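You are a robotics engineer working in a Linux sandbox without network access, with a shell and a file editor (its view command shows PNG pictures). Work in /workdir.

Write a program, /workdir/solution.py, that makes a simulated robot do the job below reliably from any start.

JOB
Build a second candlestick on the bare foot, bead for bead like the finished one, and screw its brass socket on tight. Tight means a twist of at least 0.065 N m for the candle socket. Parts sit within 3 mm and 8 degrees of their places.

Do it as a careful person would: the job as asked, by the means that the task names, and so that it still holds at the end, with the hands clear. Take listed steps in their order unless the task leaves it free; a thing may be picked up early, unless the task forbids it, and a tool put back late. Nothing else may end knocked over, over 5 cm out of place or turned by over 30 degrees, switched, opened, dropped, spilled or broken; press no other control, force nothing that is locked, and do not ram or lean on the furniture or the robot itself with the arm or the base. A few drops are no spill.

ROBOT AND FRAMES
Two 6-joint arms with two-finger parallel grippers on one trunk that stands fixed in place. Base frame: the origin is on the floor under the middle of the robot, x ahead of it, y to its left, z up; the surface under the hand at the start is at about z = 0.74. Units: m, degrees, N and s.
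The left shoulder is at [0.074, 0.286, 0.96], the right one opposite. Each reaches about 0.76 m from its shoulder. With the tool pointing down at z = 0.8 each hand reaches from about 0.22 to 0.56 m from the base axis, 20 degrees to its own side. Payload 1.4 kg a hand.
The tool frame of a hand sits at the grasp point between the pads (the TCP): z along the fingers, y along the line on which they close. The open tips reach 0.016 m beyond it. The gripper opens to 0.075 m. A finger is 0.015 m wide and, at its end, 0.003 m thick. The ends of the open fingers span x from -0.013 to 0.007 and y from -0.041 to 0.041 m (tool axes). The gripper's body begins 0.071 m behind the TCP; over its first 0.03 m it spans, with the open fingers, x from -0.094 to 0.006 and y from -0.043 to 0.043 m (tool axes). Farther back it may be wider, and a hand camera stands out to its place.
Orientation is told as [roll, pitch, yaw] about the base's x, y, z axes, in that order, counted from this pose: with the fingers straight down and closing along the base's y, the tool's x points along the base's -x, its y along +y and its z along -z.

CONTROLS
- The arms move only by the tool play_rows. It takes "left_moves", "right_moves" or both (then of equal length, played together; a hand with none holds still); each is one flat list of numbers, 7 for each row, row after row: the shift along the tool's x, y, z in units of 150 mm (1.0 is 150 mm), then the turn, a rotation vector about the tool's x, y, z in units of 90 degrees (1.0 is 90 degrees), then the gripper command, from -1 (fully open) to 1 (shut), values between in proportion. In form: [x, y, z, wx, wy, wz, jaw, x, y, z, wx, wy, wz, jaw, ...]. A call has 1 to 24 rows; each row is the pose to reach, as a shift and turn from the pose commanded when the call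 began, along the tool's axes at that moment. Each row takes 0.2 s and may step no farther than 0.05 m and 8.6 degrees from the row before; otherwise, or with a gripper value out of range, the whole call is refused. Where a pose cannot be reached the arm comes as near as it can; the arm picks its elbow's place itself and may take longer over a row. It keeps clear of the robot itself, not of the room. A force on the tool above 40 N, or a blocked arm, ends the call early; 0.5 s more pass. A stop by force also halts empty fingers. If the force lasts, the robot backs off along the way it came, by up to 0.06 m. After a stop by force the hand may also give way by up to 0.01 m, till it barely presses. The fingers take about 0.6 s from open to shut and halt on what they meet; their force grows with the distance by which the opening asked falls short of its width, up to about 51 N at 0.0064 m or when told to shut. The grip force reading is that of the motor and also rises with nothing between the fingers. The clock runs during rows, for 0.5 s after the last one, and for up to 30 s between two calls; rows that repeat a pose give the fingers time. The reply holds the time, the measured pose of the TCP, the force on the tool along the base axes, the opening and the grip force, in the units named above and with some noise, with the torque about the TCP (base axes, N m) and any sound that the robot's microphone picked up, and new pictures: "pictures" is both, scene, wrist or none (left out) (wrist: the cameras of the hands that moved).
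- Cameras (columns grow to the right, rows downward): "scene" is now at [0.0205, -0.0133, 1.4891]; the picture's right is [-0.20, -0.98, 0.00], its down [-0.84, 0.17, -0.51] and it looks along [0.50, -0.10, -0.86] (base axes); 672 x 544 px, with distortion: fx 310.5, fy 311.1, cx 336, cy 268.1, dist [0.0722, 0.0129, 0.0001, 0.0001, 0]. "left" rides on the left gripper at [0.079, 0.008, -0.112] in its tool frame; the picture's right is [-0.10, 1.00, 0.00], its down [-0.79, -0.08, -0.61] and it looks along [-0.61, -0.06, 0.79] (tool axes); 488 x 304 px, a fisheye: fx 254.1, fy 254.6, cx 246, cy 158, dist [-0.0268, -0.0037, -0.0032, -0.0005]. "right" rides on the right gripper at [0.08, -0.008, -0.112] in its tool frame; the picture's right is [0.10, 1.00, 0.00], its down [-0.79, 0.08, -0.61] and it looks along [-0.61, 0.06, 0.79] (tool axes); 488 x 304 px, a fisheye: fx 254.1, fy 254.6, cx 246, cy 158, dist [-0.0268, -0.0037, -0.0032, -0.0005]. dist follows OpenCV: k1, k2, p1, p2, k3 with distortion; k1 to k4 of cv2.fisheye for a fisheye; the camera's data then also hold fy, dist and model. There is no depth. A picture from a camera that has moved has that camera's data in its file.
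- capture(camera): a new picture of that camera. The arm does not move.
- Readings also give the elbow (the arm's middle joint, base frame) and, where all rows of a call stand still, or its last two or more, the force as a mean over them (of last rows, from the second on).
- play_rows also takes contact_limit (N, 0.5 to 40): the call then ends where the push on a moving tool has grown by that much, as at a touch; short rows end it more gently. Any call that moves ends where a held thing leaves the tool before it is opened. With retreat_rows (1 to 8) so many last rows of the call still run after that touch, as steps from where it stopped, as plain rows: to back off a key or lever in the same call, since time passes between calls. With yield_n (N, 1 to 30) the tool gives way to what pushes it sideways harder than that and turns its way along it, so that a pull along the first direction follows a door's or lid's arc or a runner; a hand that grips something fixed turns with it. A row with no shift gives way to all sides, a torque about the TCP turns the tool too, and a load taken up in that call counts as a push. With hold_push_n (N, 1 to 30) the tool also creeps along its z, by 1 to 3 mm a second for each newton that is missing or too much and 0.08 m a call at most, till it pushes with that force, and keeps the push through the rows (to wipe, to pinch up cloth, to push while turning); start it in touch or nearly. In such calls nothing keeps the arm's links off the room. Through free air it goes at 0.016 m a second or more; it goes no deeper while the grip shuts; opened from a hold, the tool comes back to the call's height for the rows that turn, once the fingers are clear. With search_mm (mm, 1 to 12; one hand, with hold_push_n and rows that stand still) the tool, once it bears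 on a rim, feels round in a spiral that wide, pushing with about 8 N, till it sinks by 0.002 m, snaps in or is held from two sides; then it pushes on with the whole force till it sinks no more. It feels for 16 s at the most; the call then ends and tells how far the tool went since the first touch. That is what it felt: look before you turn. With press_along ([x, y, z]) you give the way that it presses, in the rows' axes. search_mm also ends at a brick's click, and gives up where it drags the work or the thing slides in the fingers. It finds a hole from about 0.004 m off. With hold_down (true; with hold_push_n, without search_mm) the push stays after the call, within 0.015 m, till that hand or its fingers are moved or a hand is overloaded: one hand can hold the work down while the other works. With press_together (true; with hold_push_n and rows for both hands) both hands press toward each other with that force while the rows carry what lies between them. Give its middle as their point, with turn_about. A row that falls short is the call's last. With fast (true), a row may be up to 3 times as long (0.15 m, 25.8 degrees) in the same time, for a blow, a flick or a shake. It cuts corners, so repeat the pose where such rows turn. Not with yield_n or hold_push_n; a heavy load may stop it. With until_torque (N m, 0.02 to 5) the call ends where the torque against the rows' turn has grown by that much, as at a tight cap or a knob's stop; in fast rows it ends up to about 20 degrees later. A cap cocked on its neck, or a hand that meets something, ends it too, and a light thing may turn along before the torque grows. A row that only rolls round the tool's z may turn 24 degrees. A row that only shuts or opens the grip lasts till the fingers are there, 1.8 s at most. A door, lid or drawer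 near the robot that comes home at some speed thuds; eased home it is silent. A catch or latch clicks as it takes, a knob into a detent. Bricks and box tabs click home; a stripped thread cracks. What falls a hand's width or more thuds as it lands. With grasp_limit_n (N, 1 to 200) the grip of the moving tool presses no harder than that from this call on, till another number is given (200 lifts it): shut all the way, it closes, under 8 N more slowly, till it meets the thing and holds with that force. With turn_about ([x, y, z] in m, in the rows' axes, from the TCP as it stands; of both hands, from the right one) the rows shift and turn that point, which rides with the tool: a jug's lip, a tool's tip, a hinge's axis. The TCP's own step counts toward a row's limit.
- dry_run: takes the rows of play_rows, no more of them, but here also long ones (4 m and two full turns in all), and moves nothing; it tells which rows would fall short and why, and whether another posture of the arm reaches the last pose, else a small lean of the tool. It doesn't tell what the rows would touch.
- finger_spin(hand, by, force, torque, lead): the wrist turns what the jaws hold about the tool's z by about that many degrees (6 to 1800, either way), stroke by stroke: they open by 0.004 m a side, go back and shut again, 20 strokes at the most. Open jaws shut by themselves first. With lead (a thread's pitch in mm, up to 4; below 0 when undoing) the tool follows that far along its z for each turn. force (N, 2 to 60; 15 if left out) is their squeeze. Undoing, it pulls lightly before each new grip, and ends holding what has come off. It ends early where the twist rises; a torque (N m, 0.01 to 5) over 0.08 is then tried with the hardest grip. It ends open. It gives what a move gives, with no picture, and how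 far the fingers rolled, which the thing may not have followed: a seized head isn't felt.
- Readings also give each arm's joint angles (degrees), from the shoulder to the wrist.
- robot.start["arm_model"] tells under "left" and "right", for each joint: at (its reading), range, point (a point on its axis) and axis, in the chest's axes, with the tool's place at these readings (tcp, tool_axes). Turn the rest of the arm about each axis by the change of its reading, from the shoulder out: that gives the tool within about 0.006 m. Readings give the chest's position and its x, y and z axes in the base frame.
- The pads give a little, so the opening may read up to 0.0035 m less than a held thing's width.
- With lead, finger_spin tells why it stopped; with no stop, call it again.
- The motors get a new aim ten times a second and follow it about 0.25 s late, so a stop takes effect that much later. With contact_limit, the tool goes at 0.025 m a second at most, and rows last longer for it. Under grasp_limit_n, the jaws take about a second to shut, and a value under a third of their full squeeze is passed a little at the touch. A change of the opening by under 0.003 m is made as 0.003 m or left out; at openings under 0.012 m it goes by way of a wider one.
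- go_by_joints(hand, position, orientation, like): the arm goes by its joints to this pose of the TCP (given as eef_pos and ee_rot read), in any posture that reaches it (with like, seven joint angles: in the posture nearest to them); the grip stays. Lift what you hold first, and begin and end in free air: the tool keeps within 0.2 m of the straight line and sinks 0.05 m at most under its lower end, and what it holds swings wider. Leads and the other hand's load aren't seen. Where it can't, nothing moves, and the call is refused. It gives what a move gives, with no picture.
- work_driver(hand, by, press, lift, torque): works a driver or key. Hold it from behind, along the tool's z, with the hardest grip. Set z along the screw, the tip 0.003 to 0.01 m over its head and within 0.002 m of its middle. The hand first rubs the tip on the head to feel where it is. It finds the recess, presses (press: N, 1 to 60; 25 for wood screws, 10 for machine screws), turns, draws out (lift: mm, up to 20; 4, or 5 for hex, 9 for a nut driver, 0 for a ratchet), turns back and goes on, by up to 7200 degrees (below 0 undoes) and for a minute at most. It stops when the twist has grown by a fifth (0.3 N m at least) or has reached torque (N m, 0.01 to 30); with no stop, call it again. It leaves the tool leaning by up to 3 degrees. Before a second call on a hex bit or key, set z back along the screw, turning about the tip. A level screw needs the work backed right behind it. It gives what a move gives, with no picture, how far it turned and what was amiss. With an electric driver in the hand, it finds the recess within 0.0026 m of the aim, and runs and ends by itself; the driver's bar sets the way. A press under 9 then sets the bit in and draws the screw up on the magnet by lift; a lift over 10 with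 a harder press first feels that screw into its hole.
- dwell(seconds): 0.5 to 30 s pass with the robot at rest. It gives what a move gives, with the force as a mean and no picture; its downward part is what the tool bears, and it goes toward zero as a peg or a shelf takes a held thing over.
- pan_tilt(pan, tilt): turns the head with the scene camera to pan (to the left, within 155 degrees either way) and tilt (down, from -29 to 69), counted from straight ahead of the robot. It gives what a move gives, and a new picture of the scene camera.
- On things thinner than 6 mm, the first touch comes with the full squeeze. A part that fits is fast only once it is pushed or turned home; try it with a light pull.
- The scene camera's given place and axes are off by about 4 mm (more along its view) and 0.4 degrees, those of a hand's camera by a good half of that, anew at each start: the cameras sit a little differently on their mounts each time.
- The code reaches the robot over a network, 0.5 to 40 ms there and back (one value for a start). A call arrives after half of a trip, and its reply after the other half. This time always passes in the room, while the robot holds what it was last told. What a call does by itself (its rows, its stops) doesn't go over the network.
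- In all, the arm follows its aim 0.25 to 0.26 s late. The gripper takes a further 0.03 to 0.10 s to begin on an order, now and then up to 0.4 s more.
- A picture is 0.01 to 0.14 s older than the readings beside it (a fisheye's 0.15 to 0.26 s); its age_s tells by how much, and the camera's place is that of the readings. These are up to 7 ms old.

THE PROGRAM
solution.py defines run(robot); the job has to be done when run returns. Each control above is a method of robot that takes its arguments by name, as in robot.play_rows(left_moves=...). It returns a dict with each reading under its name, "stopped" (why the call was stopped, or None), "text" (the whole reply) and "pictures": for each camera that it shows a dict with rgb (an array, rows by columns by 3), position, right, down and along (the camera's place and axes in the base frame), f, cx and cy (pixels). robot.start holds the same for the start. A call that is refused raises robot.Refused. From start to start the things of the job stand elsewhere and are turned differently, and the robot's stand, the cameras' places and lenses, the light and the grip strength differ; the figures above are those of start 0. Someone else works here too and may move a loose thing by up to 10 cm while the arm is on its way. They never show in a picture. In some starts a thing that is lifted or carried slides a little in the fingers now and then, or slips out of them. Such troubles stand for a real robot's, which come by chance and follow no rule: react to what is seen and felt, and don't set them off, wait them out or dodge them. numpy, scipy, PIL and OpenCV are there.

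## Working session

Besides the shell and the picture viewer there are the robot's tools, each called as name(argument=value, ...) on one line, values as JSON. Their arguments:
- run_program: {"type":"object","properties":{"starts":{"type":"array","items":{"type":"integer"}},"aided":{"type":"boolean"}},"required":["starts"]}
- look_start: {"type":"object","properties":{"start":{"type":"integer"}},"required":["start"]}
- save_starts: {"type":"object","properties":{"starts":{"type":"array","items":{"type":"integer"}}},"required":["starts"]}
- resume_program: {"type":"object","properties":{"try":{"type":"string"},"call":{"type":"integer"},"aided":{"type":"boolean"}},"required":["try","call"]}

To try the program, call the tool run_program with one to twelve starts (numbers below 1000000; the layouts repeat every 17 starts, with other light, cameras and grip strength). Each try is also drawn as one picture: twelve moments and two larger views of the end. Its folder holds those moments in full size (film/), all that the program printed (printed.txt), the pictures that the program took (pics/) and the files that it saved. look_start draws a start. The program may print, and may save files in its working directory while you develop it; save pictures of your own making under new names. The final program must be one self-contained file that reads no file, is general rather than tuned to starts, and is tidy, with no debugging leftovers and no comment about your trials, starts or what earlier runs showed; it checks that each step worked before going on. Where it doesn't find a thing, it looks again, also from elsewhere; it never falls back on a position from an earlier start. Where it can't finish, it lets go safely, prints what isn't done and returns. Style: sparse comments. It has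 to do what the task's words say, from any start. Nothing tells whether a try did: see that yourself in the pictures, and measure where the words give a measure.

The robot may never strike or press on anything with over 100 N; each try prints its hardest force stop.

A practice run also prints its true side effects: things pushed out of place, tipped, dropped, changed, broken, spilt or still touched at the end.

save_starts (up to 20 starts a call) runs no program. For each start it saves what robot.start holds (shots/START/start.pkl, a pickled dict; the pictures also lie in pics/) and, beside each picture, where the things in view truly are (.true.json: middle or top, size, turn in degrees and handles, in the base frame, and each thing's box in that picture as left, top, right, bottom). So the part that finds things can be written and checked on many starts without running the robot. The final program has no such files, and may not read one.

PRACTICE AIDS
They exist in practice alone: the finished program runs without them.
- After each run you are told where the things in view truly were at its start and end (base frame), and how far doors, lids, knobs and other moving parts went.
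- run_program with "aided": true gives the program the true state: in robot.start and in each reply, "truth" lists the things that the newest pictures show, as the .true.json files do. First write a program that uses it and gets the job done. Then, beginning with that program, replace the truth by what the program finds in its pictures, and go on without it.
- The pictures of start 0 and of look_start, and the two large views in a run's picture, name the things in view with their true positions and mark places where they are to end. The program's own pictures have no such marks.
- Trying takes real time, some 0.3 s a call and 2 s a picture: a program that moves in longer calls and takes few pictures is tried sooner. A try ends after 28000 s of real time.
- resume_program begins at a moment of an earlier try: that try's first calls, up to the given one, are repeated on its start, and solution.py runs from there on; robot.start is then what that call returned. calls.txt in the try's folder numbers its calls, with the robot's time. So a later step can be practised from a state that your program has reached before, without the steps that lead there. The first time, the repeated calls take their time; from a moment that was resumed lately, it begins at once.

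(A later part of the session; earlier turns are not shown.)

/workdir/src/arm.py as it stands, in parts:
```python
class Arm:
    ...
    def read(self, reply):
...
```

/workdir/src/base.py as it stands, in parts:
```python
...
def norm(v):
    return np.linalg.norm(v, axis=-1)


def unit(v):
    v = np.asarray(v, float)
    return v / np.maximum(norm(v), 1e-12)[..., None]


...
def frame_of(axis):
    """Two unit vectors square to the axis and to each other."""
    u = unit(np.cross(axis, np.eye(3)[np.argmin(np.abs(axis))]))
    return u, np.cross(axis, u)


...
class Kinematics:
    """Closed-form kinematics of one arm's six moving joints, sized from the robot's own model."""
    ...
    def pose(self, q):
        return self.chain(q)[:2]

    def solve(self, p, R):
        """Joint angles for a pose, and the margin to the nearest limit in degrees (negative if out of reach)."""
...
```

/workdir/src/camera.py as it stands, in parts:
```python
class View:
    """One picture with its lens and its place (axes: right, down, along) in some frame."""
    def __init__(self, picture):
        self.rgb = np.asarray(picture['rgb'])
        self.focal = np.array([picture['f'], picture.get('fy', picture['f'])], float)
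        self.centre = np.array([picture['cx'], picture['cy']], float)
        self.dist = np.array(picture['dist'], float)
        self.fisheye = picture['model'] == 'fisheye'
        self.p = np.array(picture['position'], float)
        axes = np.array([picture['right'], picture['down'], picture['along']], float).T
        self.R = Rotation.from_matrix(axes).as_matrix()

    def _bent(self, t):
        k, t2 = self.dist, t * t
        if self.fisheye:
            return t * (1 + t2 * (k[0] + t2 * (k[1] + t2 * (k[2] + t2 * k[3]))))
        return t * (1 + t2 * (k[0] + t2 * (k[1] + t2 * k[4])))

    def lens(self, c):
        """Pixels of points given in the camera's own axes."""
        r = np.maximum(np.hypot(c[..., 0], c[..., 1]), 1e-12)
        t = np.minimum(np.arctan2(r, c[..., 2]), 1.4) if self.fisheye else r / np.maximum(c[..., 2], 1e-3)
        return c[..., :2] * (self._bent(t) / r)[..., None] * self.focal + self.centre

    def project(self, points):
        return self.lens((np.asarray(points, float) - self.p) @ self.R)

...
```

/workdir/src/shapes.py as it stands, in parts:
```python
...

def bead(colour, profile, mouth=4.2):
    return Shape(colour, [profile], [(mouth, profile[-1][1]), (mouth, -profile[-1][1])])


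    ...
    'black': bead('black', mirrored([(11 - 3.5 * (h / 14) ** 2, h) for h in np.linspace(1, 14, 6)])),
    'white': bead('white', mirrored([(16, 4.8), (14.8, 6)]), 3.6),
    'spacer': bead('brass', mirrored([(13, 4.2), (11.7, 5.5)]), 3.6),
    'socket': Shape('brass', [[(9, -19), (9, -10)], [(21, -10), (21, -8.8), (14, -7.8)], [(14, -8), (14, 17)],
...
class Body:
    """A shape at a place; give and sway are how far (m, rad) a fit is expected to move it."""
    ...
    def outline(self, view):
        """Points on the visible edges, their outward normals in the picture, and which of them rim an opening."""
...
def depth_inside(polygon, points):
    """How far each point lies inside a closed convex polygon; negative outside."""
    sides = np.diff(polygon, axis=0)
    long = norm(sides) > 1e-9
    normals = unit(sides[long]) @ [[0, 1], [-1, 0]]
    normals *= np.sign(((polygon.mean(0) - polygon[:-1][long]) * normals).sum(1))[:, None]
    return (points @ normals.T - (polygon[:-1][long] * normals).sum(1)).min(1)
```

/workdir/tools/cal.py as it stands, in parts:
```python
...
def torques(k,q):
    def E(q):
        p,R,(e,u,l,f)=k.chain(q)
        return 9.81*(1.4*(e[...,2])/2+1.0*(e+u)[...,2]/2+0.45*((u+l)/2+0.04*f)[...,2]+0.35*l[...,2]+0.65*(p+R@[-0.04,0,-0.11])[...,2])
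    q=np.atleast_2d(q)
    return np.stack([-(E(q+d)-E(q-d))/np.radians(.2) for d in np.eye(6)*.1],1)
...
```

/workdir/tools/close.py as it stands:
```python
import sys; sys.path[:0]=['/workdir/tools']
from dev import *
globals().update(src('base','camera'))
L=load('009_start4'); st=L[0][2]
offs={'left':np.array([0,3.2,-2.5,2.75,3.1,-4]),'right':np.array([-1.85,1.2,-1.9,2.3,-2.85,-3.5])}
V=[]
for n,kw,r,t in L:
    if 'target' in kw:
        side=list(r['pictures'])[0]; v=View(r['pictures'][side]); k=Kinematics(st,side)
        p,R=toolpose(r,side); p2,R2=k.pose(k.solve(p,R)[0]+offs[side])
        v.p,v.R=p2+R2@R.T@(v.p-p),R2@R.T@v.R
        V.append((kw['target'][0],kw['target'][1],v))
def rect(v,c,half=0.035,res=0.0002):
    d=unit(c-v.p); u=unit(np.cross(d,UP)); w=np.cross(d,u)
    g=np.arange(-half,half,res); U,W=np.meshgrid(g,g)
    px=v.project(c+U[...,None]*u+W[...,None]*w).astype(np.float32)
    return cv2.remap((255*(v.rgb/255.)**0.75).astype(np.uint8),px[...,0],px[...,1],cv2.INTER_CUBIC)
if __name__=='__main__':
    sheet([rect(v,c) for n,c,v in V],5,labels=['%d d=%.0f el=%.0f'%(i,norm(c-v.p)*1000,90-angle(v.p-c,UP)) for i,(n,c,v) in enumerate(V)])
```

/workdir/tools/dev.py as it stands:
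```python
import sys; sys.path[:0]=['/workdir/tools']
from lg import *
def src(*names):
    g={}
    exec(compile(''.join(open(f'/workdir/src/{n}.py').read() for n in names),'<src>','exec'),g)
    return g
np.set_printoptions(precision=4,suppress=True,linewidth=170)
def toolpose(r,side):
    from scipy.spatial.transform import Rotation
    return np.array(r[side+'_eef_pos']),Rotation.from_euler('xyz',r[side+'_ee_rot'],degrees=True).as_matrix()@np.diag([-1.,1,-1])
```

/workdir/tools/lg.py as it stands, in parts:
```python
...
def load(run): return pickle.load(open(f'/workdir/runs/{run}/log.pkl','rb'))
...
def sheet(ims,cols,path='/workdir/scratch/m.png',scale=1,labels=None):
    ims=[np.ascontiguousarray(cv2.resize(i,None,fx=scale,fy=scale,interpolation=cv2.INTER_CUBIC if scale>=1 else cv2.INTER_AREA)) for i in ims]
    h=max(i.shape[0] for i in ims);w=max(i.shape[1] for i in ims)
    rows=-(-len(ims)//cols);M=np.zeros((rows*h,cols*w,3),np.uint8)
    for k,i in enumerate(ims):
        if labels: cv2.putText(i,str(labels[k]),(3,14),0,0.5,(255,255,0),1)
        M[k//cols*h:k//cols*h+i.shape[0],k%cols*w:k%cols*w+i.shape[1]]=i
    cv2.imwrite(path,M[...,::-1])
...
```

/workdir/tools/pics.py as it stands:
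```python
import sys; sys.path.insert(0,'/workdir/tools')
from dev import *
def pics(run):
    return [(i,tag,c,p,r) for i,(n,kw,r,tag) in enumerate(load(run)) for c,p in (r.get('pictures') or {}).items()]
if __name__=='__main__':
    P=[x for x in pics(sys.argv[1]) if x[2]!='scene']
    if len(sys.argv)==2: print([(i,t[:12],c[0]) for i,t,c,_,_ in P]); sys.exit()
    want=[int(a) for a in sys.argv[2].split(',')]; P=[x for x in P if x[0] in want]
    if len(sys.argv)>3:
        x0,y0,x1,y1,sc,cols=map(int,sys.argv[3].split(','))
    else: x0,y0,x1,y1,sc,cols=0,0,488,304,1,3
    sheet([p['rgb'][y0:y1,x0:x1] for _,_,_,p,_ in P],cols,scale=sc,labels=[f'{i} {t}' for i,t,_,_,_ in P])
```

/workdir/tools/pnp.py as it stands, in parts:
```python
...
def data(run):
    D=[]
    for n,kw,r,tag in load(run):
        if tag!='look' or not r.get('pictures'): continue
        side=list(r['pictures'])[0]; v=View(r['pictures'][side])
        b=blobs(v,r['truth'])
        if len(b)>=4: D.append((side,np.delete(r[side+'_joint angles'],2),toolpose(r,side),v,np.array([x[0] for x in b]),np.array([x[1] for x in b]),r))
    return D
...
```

```bash
cd /workdir; cat > src/fit.py <<'E'


def find_edges(view, pixels, normals, mix, reach):
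    """How far out along each normal the colour mix falls off most steeply, and how steeply."""
    steps = np.arange(-reach - 2.5, reach + 2.6, 0.5)
    grid = pixels[:, None] + steps[:, None] * normals[:, None]
    colours = 0
    for side in (-0.8, 0.0, 0.8):
        at = (grid + side * normals[:, None, ::-1] * [1, -1]).astype(np.float32)
        colours = colours + cv2.remap(view.light, at[..., 0], at[..., 1], cv2.INTER_CUBIC, borderMode=cv2.BORDER_REPLICATE) / 3
    level = (colours * mix[:, None]).sum(-1)
    taps = np.arange(-2, 2.1, 0.5)
    fall = np.lib.stride_tricks.sliding_window_view(level, 9, 1) @ (-taps * np.exp(-taps ** 2 / 1.1) / 3.3)
    steps, rows = steps[4:-4], np.arange(len(pixels))
    peak = 1 + np.argmax((fall * np.exp(-0.5 * (steps / (1.2 * reach)) ** 2))[:, 1:-1], 1)
    a, b, c = (fall[rows, peak + k] for k in (-1, 0, 1))
    shift = np.clip(0.25 * (c - a) / np.maximum(2 * b - a - c, 1e-9), -0.5, 0.5)
    return steps[peak] + shift, np.maximum(b, 0) * (b > 0.97 * np.maximum(a, c))


def sightings(body, view, reach, hidden=()):
    """Outline points of a body with their picture normals, the misses to the edges found, and their strengths."""
    points, normals, rims = body.outline(view)
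    pixels = view.project(points)
    keep = view.shows(pixels, 3)
    for hull in list(view.covered) + list(hidden):
        keep &= depth_inside(hull, pixels) < -1.5
    points, normals, rims, pixels = points[keep], normals[keep], rims[keep], pixels[keep]
    if not len(points):
        return points, normals, np.zeros(0), np.zeros(0), rims
    mix = np.array(COLOURS[body.shape.colour][3])
    misses, strengths = find_edges(view, pixels, normals, np.where(rims[:, None], -0.5 * mix - 0.15, mix), reach)
    return points, normals, misses, strengths, rims


def fit(body, views, reaches=(5, 3, 2, 1.5), level=None, hidden=()):
    """Moves a body till its outline lies on the edges in the views; level is (height of its middle, give)."""
    start, upright = body.p.copy(), body.axis.copy()
    for reach in reaches:
        tilts, rows, wanted, trust = np.array(frame_of(body.axis)), [], [], []
        for view in views:
            points, normals, misses, strengths, rims = sightings(body, view, reach, hidden)
            if len(points) < 5:
                continue
            moves = [np.broadcast_to(e, points.shape) for e in np.eye(3)] + [np.cross(t, points - body.p) for t in tilts]
            pixels = view.project(points)
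            rows.append(np.stack([((view.project(points + 1e-5 * m) - pixels) * normals).sum(1) for m in moves], 1) / 1e-5)
            wanted.append(misses)
            trust.append(np.minimum(strengths / (0.5 * np.percentile(strengths, 70) + 0.004), 1) ** 2)
        if not rows:
            body.score = body.strength = 0.0
            return body
        rows, wanted, trust = np.vstack(rows), np.concatenate(wanted), np.concatenate(trust)
        stiff = np.array([1 / body.give] * 3 + [1 / body.sway] * 2)
        prior, pull = np.diag(stiff), stiff * np.concatenate([start - body.p, tilts @ np.cross(body.axis, upright)])
        if level is not None:
            prior = np.vstack([prior, np.eye(5)[2] / level[1]])
            pull = np.append(pull, (level[0] - body.p[2]) / level[1])
        step = np.zeros(5)
        for scale in np.array([1.0, 0.6, 0.4, 0.3]) * reach:
            weight = trust / (1 + ((wanted - rows @ step) / scale) ** 2) ** 2 / 0.6 ** 2
            step = np.linalg.solve(rows.T * weight @ rows + prior.T @ prior, rows.T @ (weight * wanted) + prior.T @ pull)
        body.p, body.axis = body.p + step[:3], rot(step[3:] @ tilts) @ body.axis
        body.score = float(np.mean(trust * np.exp(-0.5 * ((wanted - rows @ step) / 0.6) ** 2)))
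        body.spread = np.linalg.inv(rows.T * weight @ rows + prior.T @ prior)
    return body
E
python3 - <<'E'
s=open('/workdir/src/camera.py').read()
s=s.replace("""        self.R = Rotation.from_matrix(axes).as_matrix()
""","""        self.R = Rotation.from_matrix(axes).as_matrix()
        self.light = self.rgb.astype(np.float32) / 255
        self.covered = []

    def shows(self, pixels, margin):
        height, width = self.rgb.shape[:2]
        inside = ((pixels > margin) & (pixels < np.array([width, height]) - 1 - margin)).all(-1)
        return inside & (norm(pixels - self.centre) < (262 if self.fisheye else 500) - margin)
""")
open('/workdir/src/camera.py','w').write(s)
E
cat > tools/vis.py <<'E'
import sys; sys.path[:0]=['/workdir/tools']
from dev import *
G=src('base','camera','shapes','fit'); globals().update(G)
KIND={'blue r':'blue','brass ':'spacer','red bi':'red','white ':'white','green ':'green','orange':'orange','candle ':'socket','purple':'purple','black ':'black','candles':'foot'}
def kind(t): return next((v for k,v in KIND.items() if t['name'].startswith(k)),None)
def overlay(v,bodies,size=300,half=None,reach=2):
    c=v.project(bodies[0].p); half=half or 1.35*max(bodies[0].shape.radius,bodies[0].shape.half)/norm(bodies[0].p-v.p)*v.focal[0]+4
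    s=size/2/half; M=np.array([[s,0,size/2-s*c[0]],[0,s,size/2-s*c[1]]])
    im=cv2.warpAffine((255*(v.rgb/255.)**.7).astype(np.uint8),M,(size,size),flags=cv2.INTER_CUBIC)
    for b in bodies:
        pts,nr,mi,st,rim=sightings(b,v,reach); px=v.project(pts)
        for p,n,m,k in zip(px,nr,mi,st):
            cv2.circle(im,tuple(((M[:,:2]@p+M[:,2])*16).astype(int)),14,(0,255,0),-1,cv2.LINE_AA,4)
            if k>.3*np.median(st): cv2.circle(im,tuple(((M[:,:2]@(p+m*n)+M[:,2])*16).astype(int)),14,(255,0,255),-1,cv2.LINE_AA,4)
    return im
E
cat > scratch/v1.py <<'E'
import sys; sys.path[:0]=['/workdir/tools']
from pnp import data,blobs
from vis import *
import time
ims=[];labs=[];res={}
for run in ('008_start4','008_start24'):
  for side,q,(p,R),v0,X,U,r in data(run):
    v=View(r['pictures'][side]); p0,R0=v.p.copy(),v.R.copy()
    s=least_squares(lambda x:(v.lens((X-p0-x[:3])@(R0@rot(x[3:])))-U).ravel(),np.zeros(6),loss='soft_l1')
    if len(X)<5: continue
    v.p,v.R=p0+s.x[:3],R0@rot(s.x[3:])
    for t in r['truth']:
        k=kind(t); c=np.array(t['centre'])
        if not k or t['tilt']>2 or norm(c-v.p)>.3 or not v.shows(v.project(c),30): continue
        px=v.project(c)
        if px[1]>110 and abs(px[0]-246)<170 and (px[1]>215 or abs(px[0]-246)>35): continue
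        b=fit(Body(k,c,give=.02,sway=.005),[v])
        d0,d=norm(c-v.p),norm(b.p-v.p)
        res.setdefault((k,run),[]).append((d0,(d0/d-1)*b.shape.radius/d0*254,b.score))
        if len(res[k,run])==1: ims.append(overlay(v,[b],240)); labs.append('%s %.2f'%(k,b.score))
for k in sorted(res):
    a=np.array(res[k]); print(k,len(a),'d %.2f  bias px %.2f sd %.2f score %.2f'%(a[:,0].mean(),np.median(a[:,1]),1.48*np.median(abs(a[:,1]-np.median(a[:,1]))),np.median(a[:,2])))
sheet(ims,6,labels=labs)
E
time python3 scratch/v1.py
```

```text
('black', '008_start4') 4 d 0.25  bias px -0.53 sd 0.06 score 0.67
('blue', '008_start24') 4 d 0.22  bias px -0.41 sd 0.14 score 0.77
('green', '008_start4') 3 d 0.23  bias px -1.79 sd 0.56 score 0.37
('orange', '008_start24') 2 d 0.29  bias px -0.30 sd 0.22 score 0.47
('orange', '008_start4') 5 d 0.24  bias px -0.46 sd 0.06 score 0.71
('purple', '008_start24') 4 d 0.23  bias px -0.49 sd 0.02 score 0.68
('purple', '008_start4') 1 d 0.25  bias px -3.59 sd 0.00 score 0.72
('red', '008_start24') 4 d 0.26  bias px -0.42 sd 0.11 score 0.72
('red', '008_start4') 1 d 0.30  bias px -0.54 sd 0.00 score 0.73
('spacer', '008_start4') 7 d 0.25  bias px -1.03 sd 0.12 score 0.67
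real	0m1.948s
user	0m2.009s
sys	0m0.196s
```

View /workdir/scratch/m.png

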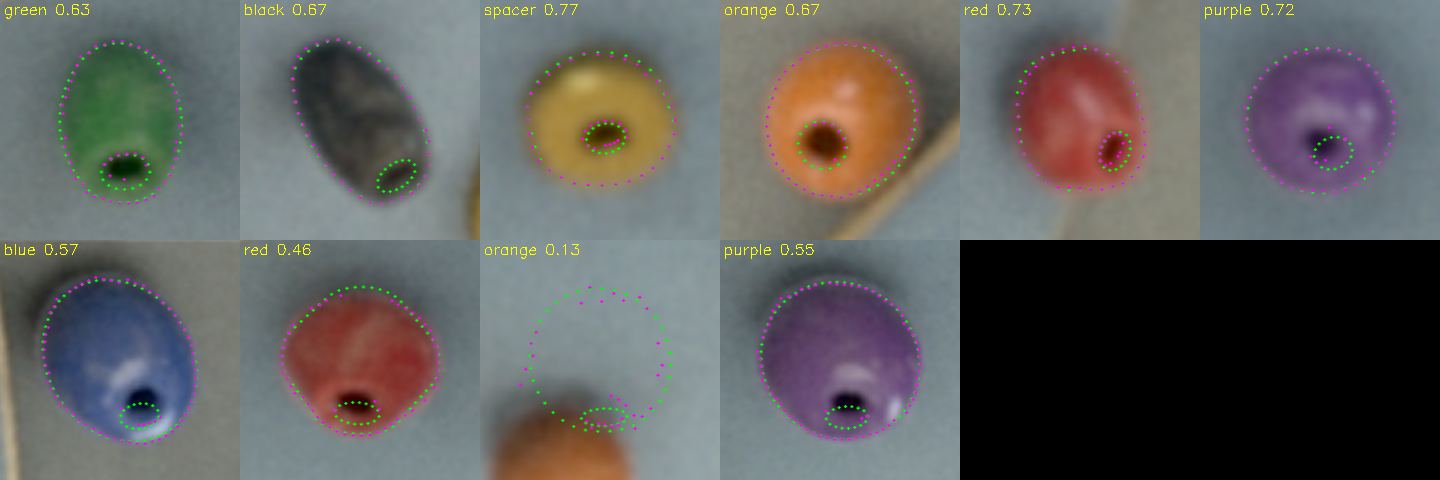

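```bash
cd /workdir; sed -i 's/    return points, normals, misses, strengths, rims$/    return points, normals, misses + np.where(rims, 0, EDGE_BIAS), strengths, rims/' src/fit.py; sed -i '1a EDGE_BIAS = 0.45\n' src/fit.py
sed -i 's/\[(mouth, profile\[-1\]\[1\]), (mouth, -profile\[-1\]\[1\])\])/[(3.4, profile[-1][1] - sunk), (3.4, sunk - profile[-1][1])])/; s/def bead(colour, profile, mouth=4.2)/def bead(colour, profile, sunk=1.0)/; s/6)\]), 3.6)/6)]))/; s/5.5)\]), 3.6)/5.5)]))/' src/shapes.py
cat > scratch/v2.py <<'E'
import sys; sys.path[:0]=['/workdir/tools']
import close
from vis import *
from pics import pics
def mk(v0):
    v=View.__new__(View); v.__dict__.update(v0.__dict__); v.light=v.rgb.astype(np.float32)/255; v.covered=[]; return v
V=[(n,c,mk(v)) for n,c,v in close.V]
ims=[];labs=[]
m=np.array([.517,.228,.75])
jobs=[(0,'socket',m+[0,0,.178]),(1,'orange',m+[0,0,.147]),(1,'spacer',m+[0,0,.1305]),(1,'green',m+[0,0,.111]),(2,'white',m+[0,0,.091]),(2,'red',m+[0,0,.073]),(3,'blue',m+[0,0,.036])]
jobs+=[(i,kind({'name':V[i][0]}),V[i][1]) for i in (4,5,7,10,11,12,13,15)]
for i,k,c in jobs:
    v=V[i][2]; b=Body(k,c,give=.02,sway=.01 if i not in(6,7) else 1)
    fit(b,[v],(14,10,7,5,3,2,2)); ims.append(overlay(v,[b],300,reach=3)); labs.append('%d %s %.2f d%.0f'%(i,k,b.score,norm(b.p-v.p)*1000))
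sheet(ims,5,labels=labs)
E
python3 scratch/v2.py
```

```text
(no output)
```

View /workdir/scratch/m.png

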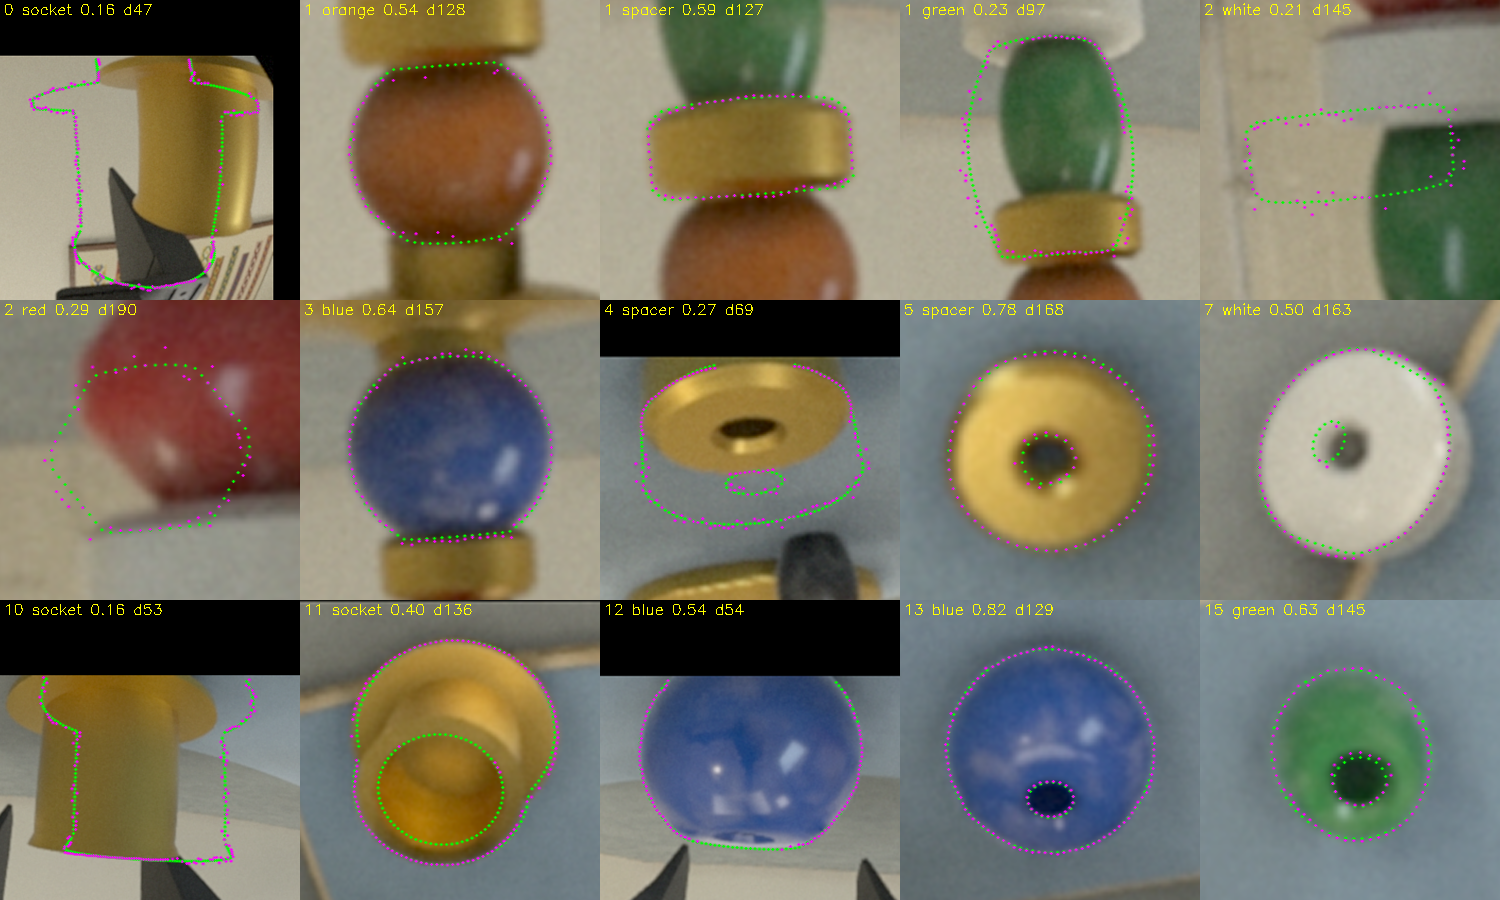

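```bash
cd /workdir; cat > scratch/v3.py <<'E'
import sys; sys.path[:0]=['/workdir/tools']
import close
from vis import *
V=close.V
def crop(i,c,half,size=380):
    v=V[i][2]; return close.rect(v,c,half,2*half/size)
m=np.array([.517,.228,.75])
ims=[crop(14,V[14][1],.025),crop(15,V[15][1],.025),crop(1,m+[0,0,.111],.025),crop(2,m+[0,0,.085],.035),crop(8,V[8][1],.025),crop(9,V[9][1],.06),crop(3,m+[0,0,.02],.06),crop(1,m+[0,0,.175],.035)]
sheet(ims,4)
v=V[15][2]; c=v.project(V[15][1]).astype(int); print(v.rgb[c[1]-2,c[0]-34:c[0]+34:2].T)
E
python3 scratch/v3.py
```

```text
[[ 83  80  79  73  73  70  59  47  40  38  45  45  40  38  41  46  45  49  51  51  57  52  55  78  76  74  79  82  84  90  93  93  95  96]
 [101  97  96  89  87  90  86  81  79  82  91  93  92  94  97 102  98 101 102 100 102  97  94 109  98  93  95 100 102 107 113 113 116 115]
 [108 104 102  94  92  90  74  57  46  43  49  49  46  46  47  51  48  53  55  55  63  61  67  96 100 102 104 108 112 119 123 124 126 126]]
```

View /workdir/scratch/m.png

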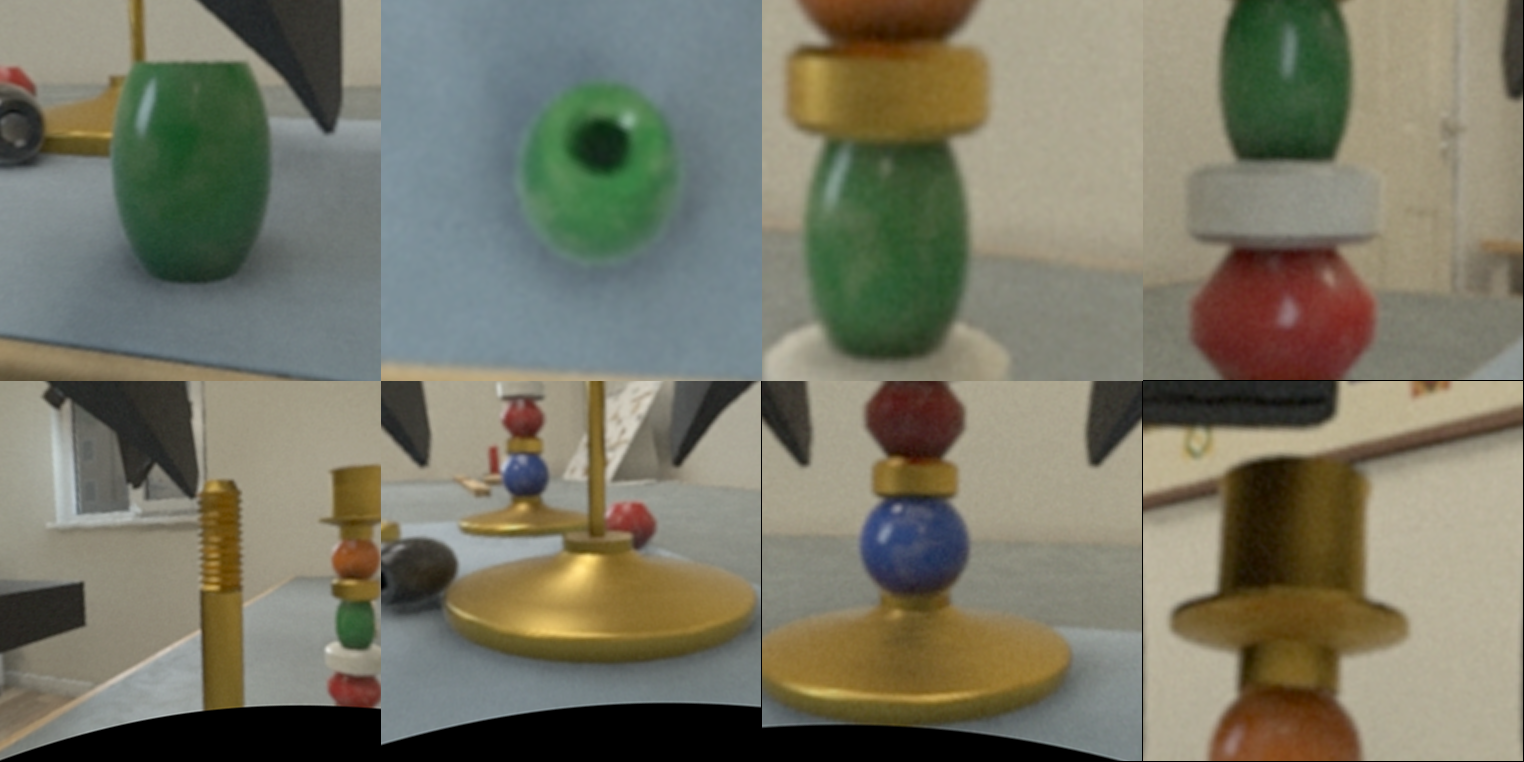

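```bash
cd /workdir; cat > scratch/v4.py <<'E'
import sys,pickle,glob; sys.path[:0]=['/workdir/tools']
from vis import *
ims=[];out={'left':[],'right':[]}
def tips(view,tcp,R,width):
    grey=cv2.GaussianBlur(view.light.max(2),(0,0),.6); found=[]
    for side in(-1,1):
        guess=view.project(tcp+R@[.007,side*(width/2+.0015),.016]); way=unit(guess-view.project(tcp+R@[.007,side*(width/2+.005),0]))
        g=np.arange(-24,24,.2); at=(guess+g[:,None,None]*way+g[None,:,None]*way[::-1]*[1,-1]).astype(np.float32)
        patch=cv2.remap(grey,at[...,0],at[...,1],cv2.INTER_CUBIC)
        dark,bright=np.percentile(patch[:30],10),np.median(patch[170:])
        n,lab=cv2.connectedComponents((patch<(dark+bright)/2).astype(np.uint8))
        k=np.bincount(lab[:10][lab[:10]>0]).argmax(); rows,cols=np.nonzero(lab==k); top=rows>=rows.max()-5
        found.append(at[rows.max(),int(round(cols[top].mean()))])
        if len(ims)<24:
            im=cv2.cvtColor((255*np.clip(patch*1.6,0,1)).astype(np.uint8),cv2.COLOR_GRAY2RGB); cv2.circle(im,(int(cols[top].mean()),int(rows.max())),3,(255,0,0)); cv2.circle(im,(120,120),3,(0,255,0)); ims.append(im[::-1].copy())
    return np.array(found)
for f in sorted(glob.glob('shots/*/start.pkl')):
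    st=pickle.load(open(f,'rb'))
    for side in out:
        v=View(st['pictures'][side]); p,R=toolpose(st,side); w=st[side+'_grip_width']
        px=tips(v,p,R,w); X=np.array([[.007,s*(w/2+.0015),.016] for s in(-1,1)])
        s=least_squares(lambda x:(v.project(p+(X-x/1000)@R.T)-px).ravel(),np.zeros(3))
        out[side].append([*s.x,np.abs(s.fun).max(),*(R.T@(v.p-p)*1000),v.focal[0]])
np.set_printoptions(precision=2)
for side in out:
    a=np.array(out[side]); print(a[:8]); print('median',np.median(a,0),'sd',1.48*np.median(abs(a-np.median(a,0)),0))
sheet(ims,8,scale=.7)
E
python3 scratch/v4.py
```

```text
[[   4.05    2.41   -4.76    0.06   78.87    6.88 -112.99  254.1 ]
 [   2.53   -0.22    2.43    0.26   79.07    7.88 -113.07  254.1 ]
 [   0.05    1.48    4.64    0.45   79.78    6.87 -113.21  254.1 ]
 [  -0.08    0.48    0.19    0.02   80.08    7.65 -113.16  254.1 ]
 [   1.33    0.44   -2.22    0.13   79.72    7.33 -113.    254.1 ]
 [  12.42    9.56  -25.35    5.66   79.45    8.48 -113.34  254.1 ]
 [   2.73    0.21   -0.28    0.01   79.49    7.06 -113.53  254.1 ]
 [   1.61   -0.14    3.55    0.15   79.51    8.4  -113.37  254.1 ]]
median [   2.27    0.25   -0.56    0.28   79.66    7.73 -113.07  254.1 ] sd [2.27 0.86 3.31 0.24 0.42 0.88 0.18 0.  ]
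[[   4.07    0.58   -2.08    0.37   79.91   -7.72 -112.03  254.1 ]
 [   2.25    1.82   -3.5     0.07   79.48   -8.11 -111.98  254.1 ]
 [  -0.06   -2.08   -3.57    0.03   79.58   -7.61 -111.8   254.1 ]
 [   3.14   -0.     -1.54    0.     79.56   -7.65 -111.92  254.1 ]
 [   3.58    1.1    -3.37    0.23   79.77   -7.39 -112.    254.1 ]
 [   5.56    0.11   -5.62    0.84   79.02   -8.19 -112.25  254.1 ]
 [  -0.29    0.17    0.45    0.33   80.     -7.98 -112.2   254.1 ]
 [   5.1     0.61   -1.71    0.1    79.15   -8.27 -112.02  254.1 ]]
median [   3.78    0.48   -3.44    0.23   79.57   -7.77 -111.99  254.1 ] sd [2.05 1.24 2.73 0.2  0.42 0.33 0.09 0.  ]
```

View /workdir/scratch/m.png

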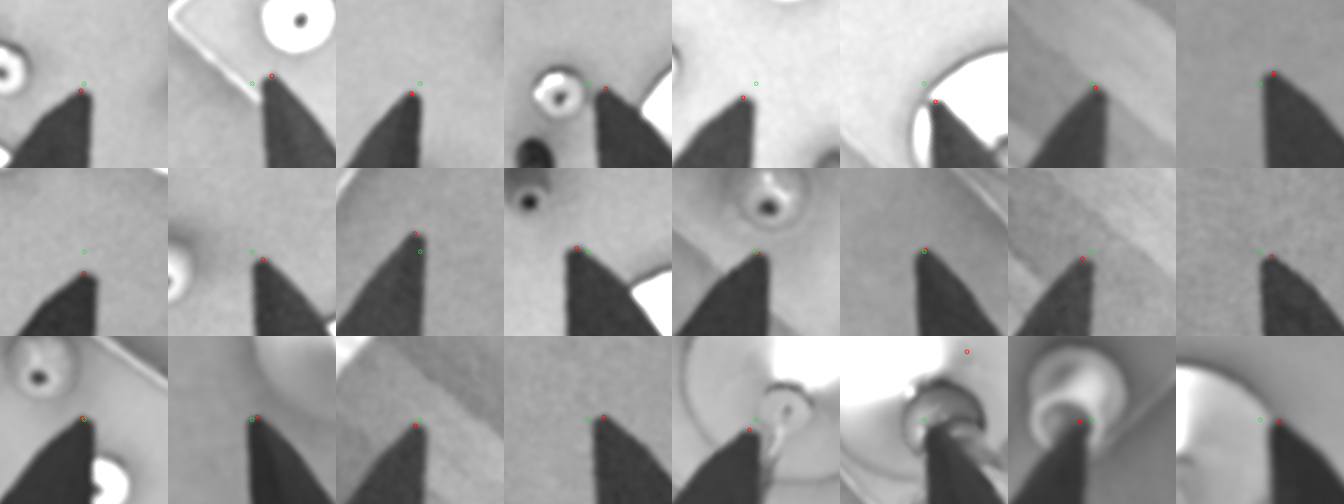

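```bash
cd /workdir; cat > scratch/c1.py <<'E'
import sys; sys.path[:0]=['/workdir/tools']
from cal import *
def lastdir(run):
    L=load(run); out={}; prev={}; d={'left':np.zeros(6),'right':np.zeros(6)}
    for n,kw,r,t in L:
        for s in d:
            if s+'_joint angles' in r:
                q=np.delete(r[s+'_joint angles'],2)
                if s in prev: d[s]=np.where(np.abs(q-prev[s])>.5,np.sign(q-prev[s]),d[s])
                prev[s]=q; out[id(r),s]=d[s].copy()
    return L,out
import pnp
for run in ('008_start4','008_start24'):
  L,dirs=lastdir(run); pnp.load=lambda run:L
  D=pnp.data(run); st=L[0][2]
  for side in('left','right'):
    k=Kinematics(st,side); d=[x for x in D if x[0]==side]
    Q=np.array([k.solve(*x[2])[0] for x in d]); T=torques(k,Q); M=np.array([dirs[id(x[6]),side] for x in d])
    terms={'sag':(T,2.),'gsign':(np.tanh(T/.03),1.),'dir':(M,1.),'scale':((Q-Q.mean(0))/60,2.),'base':None}
    for mode in([],['sag'],['gsign'],['dir'],['scale'],['base'],['sag','gsign'],['sag','dir'],['sag','scale']):
        n=12+6*len(mode)
        def f(x,raw=False):
            q=Q+x[:6]; sig=[5]*6+[3.]*3+[.3]*3; bp,bR=np.zeros(3),np.eye(3)
            for i,m in enumerate(mode):
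                y=x[12+6*i:18+6*i]
                if m=='base': bp,bR=y[:3]/1000,rot(np.radians(y[3:])); sig+=[5]*3+[1]*3
                else: q=q+terms[m][0]*y; sig+=[terms[m][1]]*6
            P,Rs=k.pose(q); P=(P-k.root)@bR.T+k.root+bp; Rs=bR@Rs; out=[]
            for (s_,q,(p,R),v,X,U,r),p2,R2 in zip(d,P,Rs):
                mp,mR=R.T@(v.p-p)+x[6:9]/1000,R.T@v.R@rot(np.radians(x[9:12]))
                out.append((v.lens((X-(p2+R2@mp))@(R2@mR))-U).ravel())
            out=np.concatenate(out)
            return out if raw else np.concatenate([out,x/sig*.5])
        s=least_squares(f,np.zeros(n),loss='soft_l1'); s=least_squares(f,s.x,loss='cauchy')
        print(run[4:],side[0],len(d),'%-12s'%'+'.join(mode),'%.2f %.2f'%tuple(np.percentile(np.abs(f(s.x,True)),[50,80])),s.x[12:] if mode else s.x)
E
python3 scratch/c1.py
```

```text
start4 l 15              1.09 3.00 [-0.02  3.21 -2.45  2.73  3.11 -4.06 -4.8  -1.29 -3.31 -0.01  0.09  0.16]
start4 l 15 sag          0.90 2.00 [ 0.   -0.14  0.01  0.62 -1.57  0.  ]
start4 l 15 gsign        1.04 2.92 [-0.    0.11 -0.09  0.16 -0.09  0.06]
start4 l 15 dir          0.97 2.08 [-0.05  0.09  0.38  0.29  0.25 -0.03]
start4 l 15 scale        0.64 1.38 [-2.09 -1.47 -0.28 -0.8  -0.54 -0.31]
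start4 l 15 base         0.38 0.75 [12.67 -3.5  -6.88 -0.32 -1.59 -0.03]
start4 l 15 sag+gsign    0.87 1.96 [ 0.   -0.14  0.02  0.73 -2.47  0.    0.    0.15 -0.12 -0.2   0.13  0.01]
start4 l 15 sag+dir      0.63 1.47 [ 0.   -0.27  0.18  0.17 -0.34 -0.01 -0.33  0.2   0.05  0.16  0.23 -0.2 ]
start4 l 15 sag+scale    0.67 1.24 [-0.    0.19  0.76 -3.44 -3.19 -0.01 -2.27 -1.97  0.73 -2.89 -1.85 -0.32]
start4 r 13              0.54 1.27 [-1.83  2.2  -1.72  1.85 -2.94 -3.44  2.53  3.29 -6.65 -0.16 -0.27 -0.36]
start4 r 13 sag          0.48 1.31 [-0.    0.02  0.01  0.86  3.4   0.01]
start4 r 13 gsign        0.59 1.25 [-0.    0.08 -0.06  0.06  0.03  0.06]
start4 r 13 dir          0.31 0.92 [-0.11  0.02 -0.   -0.05  0.01  0.05]
start4 r 13 scale        0.38 1.00 [-0.5  -1.05 -0.83 -1.04 -0.98  0.13]
start4 r 13 base         0.44 1.01 [ 4.69 -2.11 -8.58  0.41 -0.73 -0.04]
start4 r 13 sag+gsign    0.49 1.19 [-0.    0.01  0.03  0.8   5.51  0.01  0.    0.05 -0.08  0.03 -0.18  0.06]
start4 r 13 sag+dir      0.32 0.92 [-0.    0.   -0.06  0.69  2.24  0.   -0.1   0.04  0.01 -0.04  0.05  0.04]
start4 r 13 sag+scale    0.40 1.09 [-0.    0.01 -0.11  0.65 -0.43  0.   -0.53 -1.   -0.77 -0.69 -1.39  0.07]
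start24 l 6              0.44 0.99 [-1.05  1.26  0.09  0.51 -0.07  1.65 -2.63  0.26 -4.93  0.43 -0.47 -0.3 ]
start24 l 6 sag          0.25 0.82 [-0.   -0.1   0.05  0.64  0.82 -0.  ]
start24 l 6 gsign        0.44 0.80 [-0.    0.05  0.    0.03  0.08  0.02]
start24 l 6 dir          0.39 0.76 [-0.03 -0.12 -0.12 -0.4  -0.18 -0.13]
start24 l 6 scale        0.30 0.60 [-1.84 -1.29 -0.27 -0.71 -1.38 -0.02]
start24 l 6 base         0.30 0.48 [ 7.18 -2.72 -6.96 -0.18 -0.59  0.03]
start24 l 6 sag+gsign    0.23 0.52 [ 0.   -0.09  0.04  0.62 -0.58 -0.   -0.    0.09 -0.05  0.05  0.15 -0.03]
start24 l 6 sag+dir      0.25 0.45 [ 0.   -0.21  0.42  0.53  0.63 -0.   -0.04  0.21  0.09 -0.09 -0.27 -0.06]
start24 l 6 sag+scale    0.33 0.61 [-0.   -0.11  0.15  0.48 -0.23 -0.01 -1.81 -0.2   0.02 -0.14 -1.45 -0.06]
start24 r 10              0.46 1.13 [ 0.7  -0.3   1.33 -2.75  0.57  1.04  2.85 -0.16 -6.3  -0.84  0.19  0.15]
start24 r 10 sag          0.41 0.68 [-0.    0.15  0.36 -1.12  1.24 -0.  ]
start24 r 10 gsign        0.46 1.06 [-0.   -0.01  0.05 -0.07  0.07 -0.07]
start24 r 10 dir          0.47 0.91 [-0.03 -0.07 -0.    0.12 -0.13  0.21]
start24 r 10 scale        0.40 0.71 [ 0.48  0.57 -0.23  0.44 -0.01  0.28]
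start24 r 10 base         0.35 0.69 [-9.93 -1.96 -2.32  0.17 -0.92  0.01]
start24 r 10 sag+gsign    0.38 0.70 [ 0.    0.15  0.34 -1.16  0.62 -0.    0.   -0.09  0.07  0.05  0.05 -0.02]
start24 r 10 sag+dir      0.33 0.65 [ 0.    0.14  0.29 -0.94  0.66 -0.   -0.04 -0.04 -0.02  0.02 -0.11  0.04]
start24 r 10 sag+scale    0.31 0.60 [-0.    0.14  0.53 -1.04  0.35  0.    0.39  1.08  0.53  0.03 -0.49  0.18]
```

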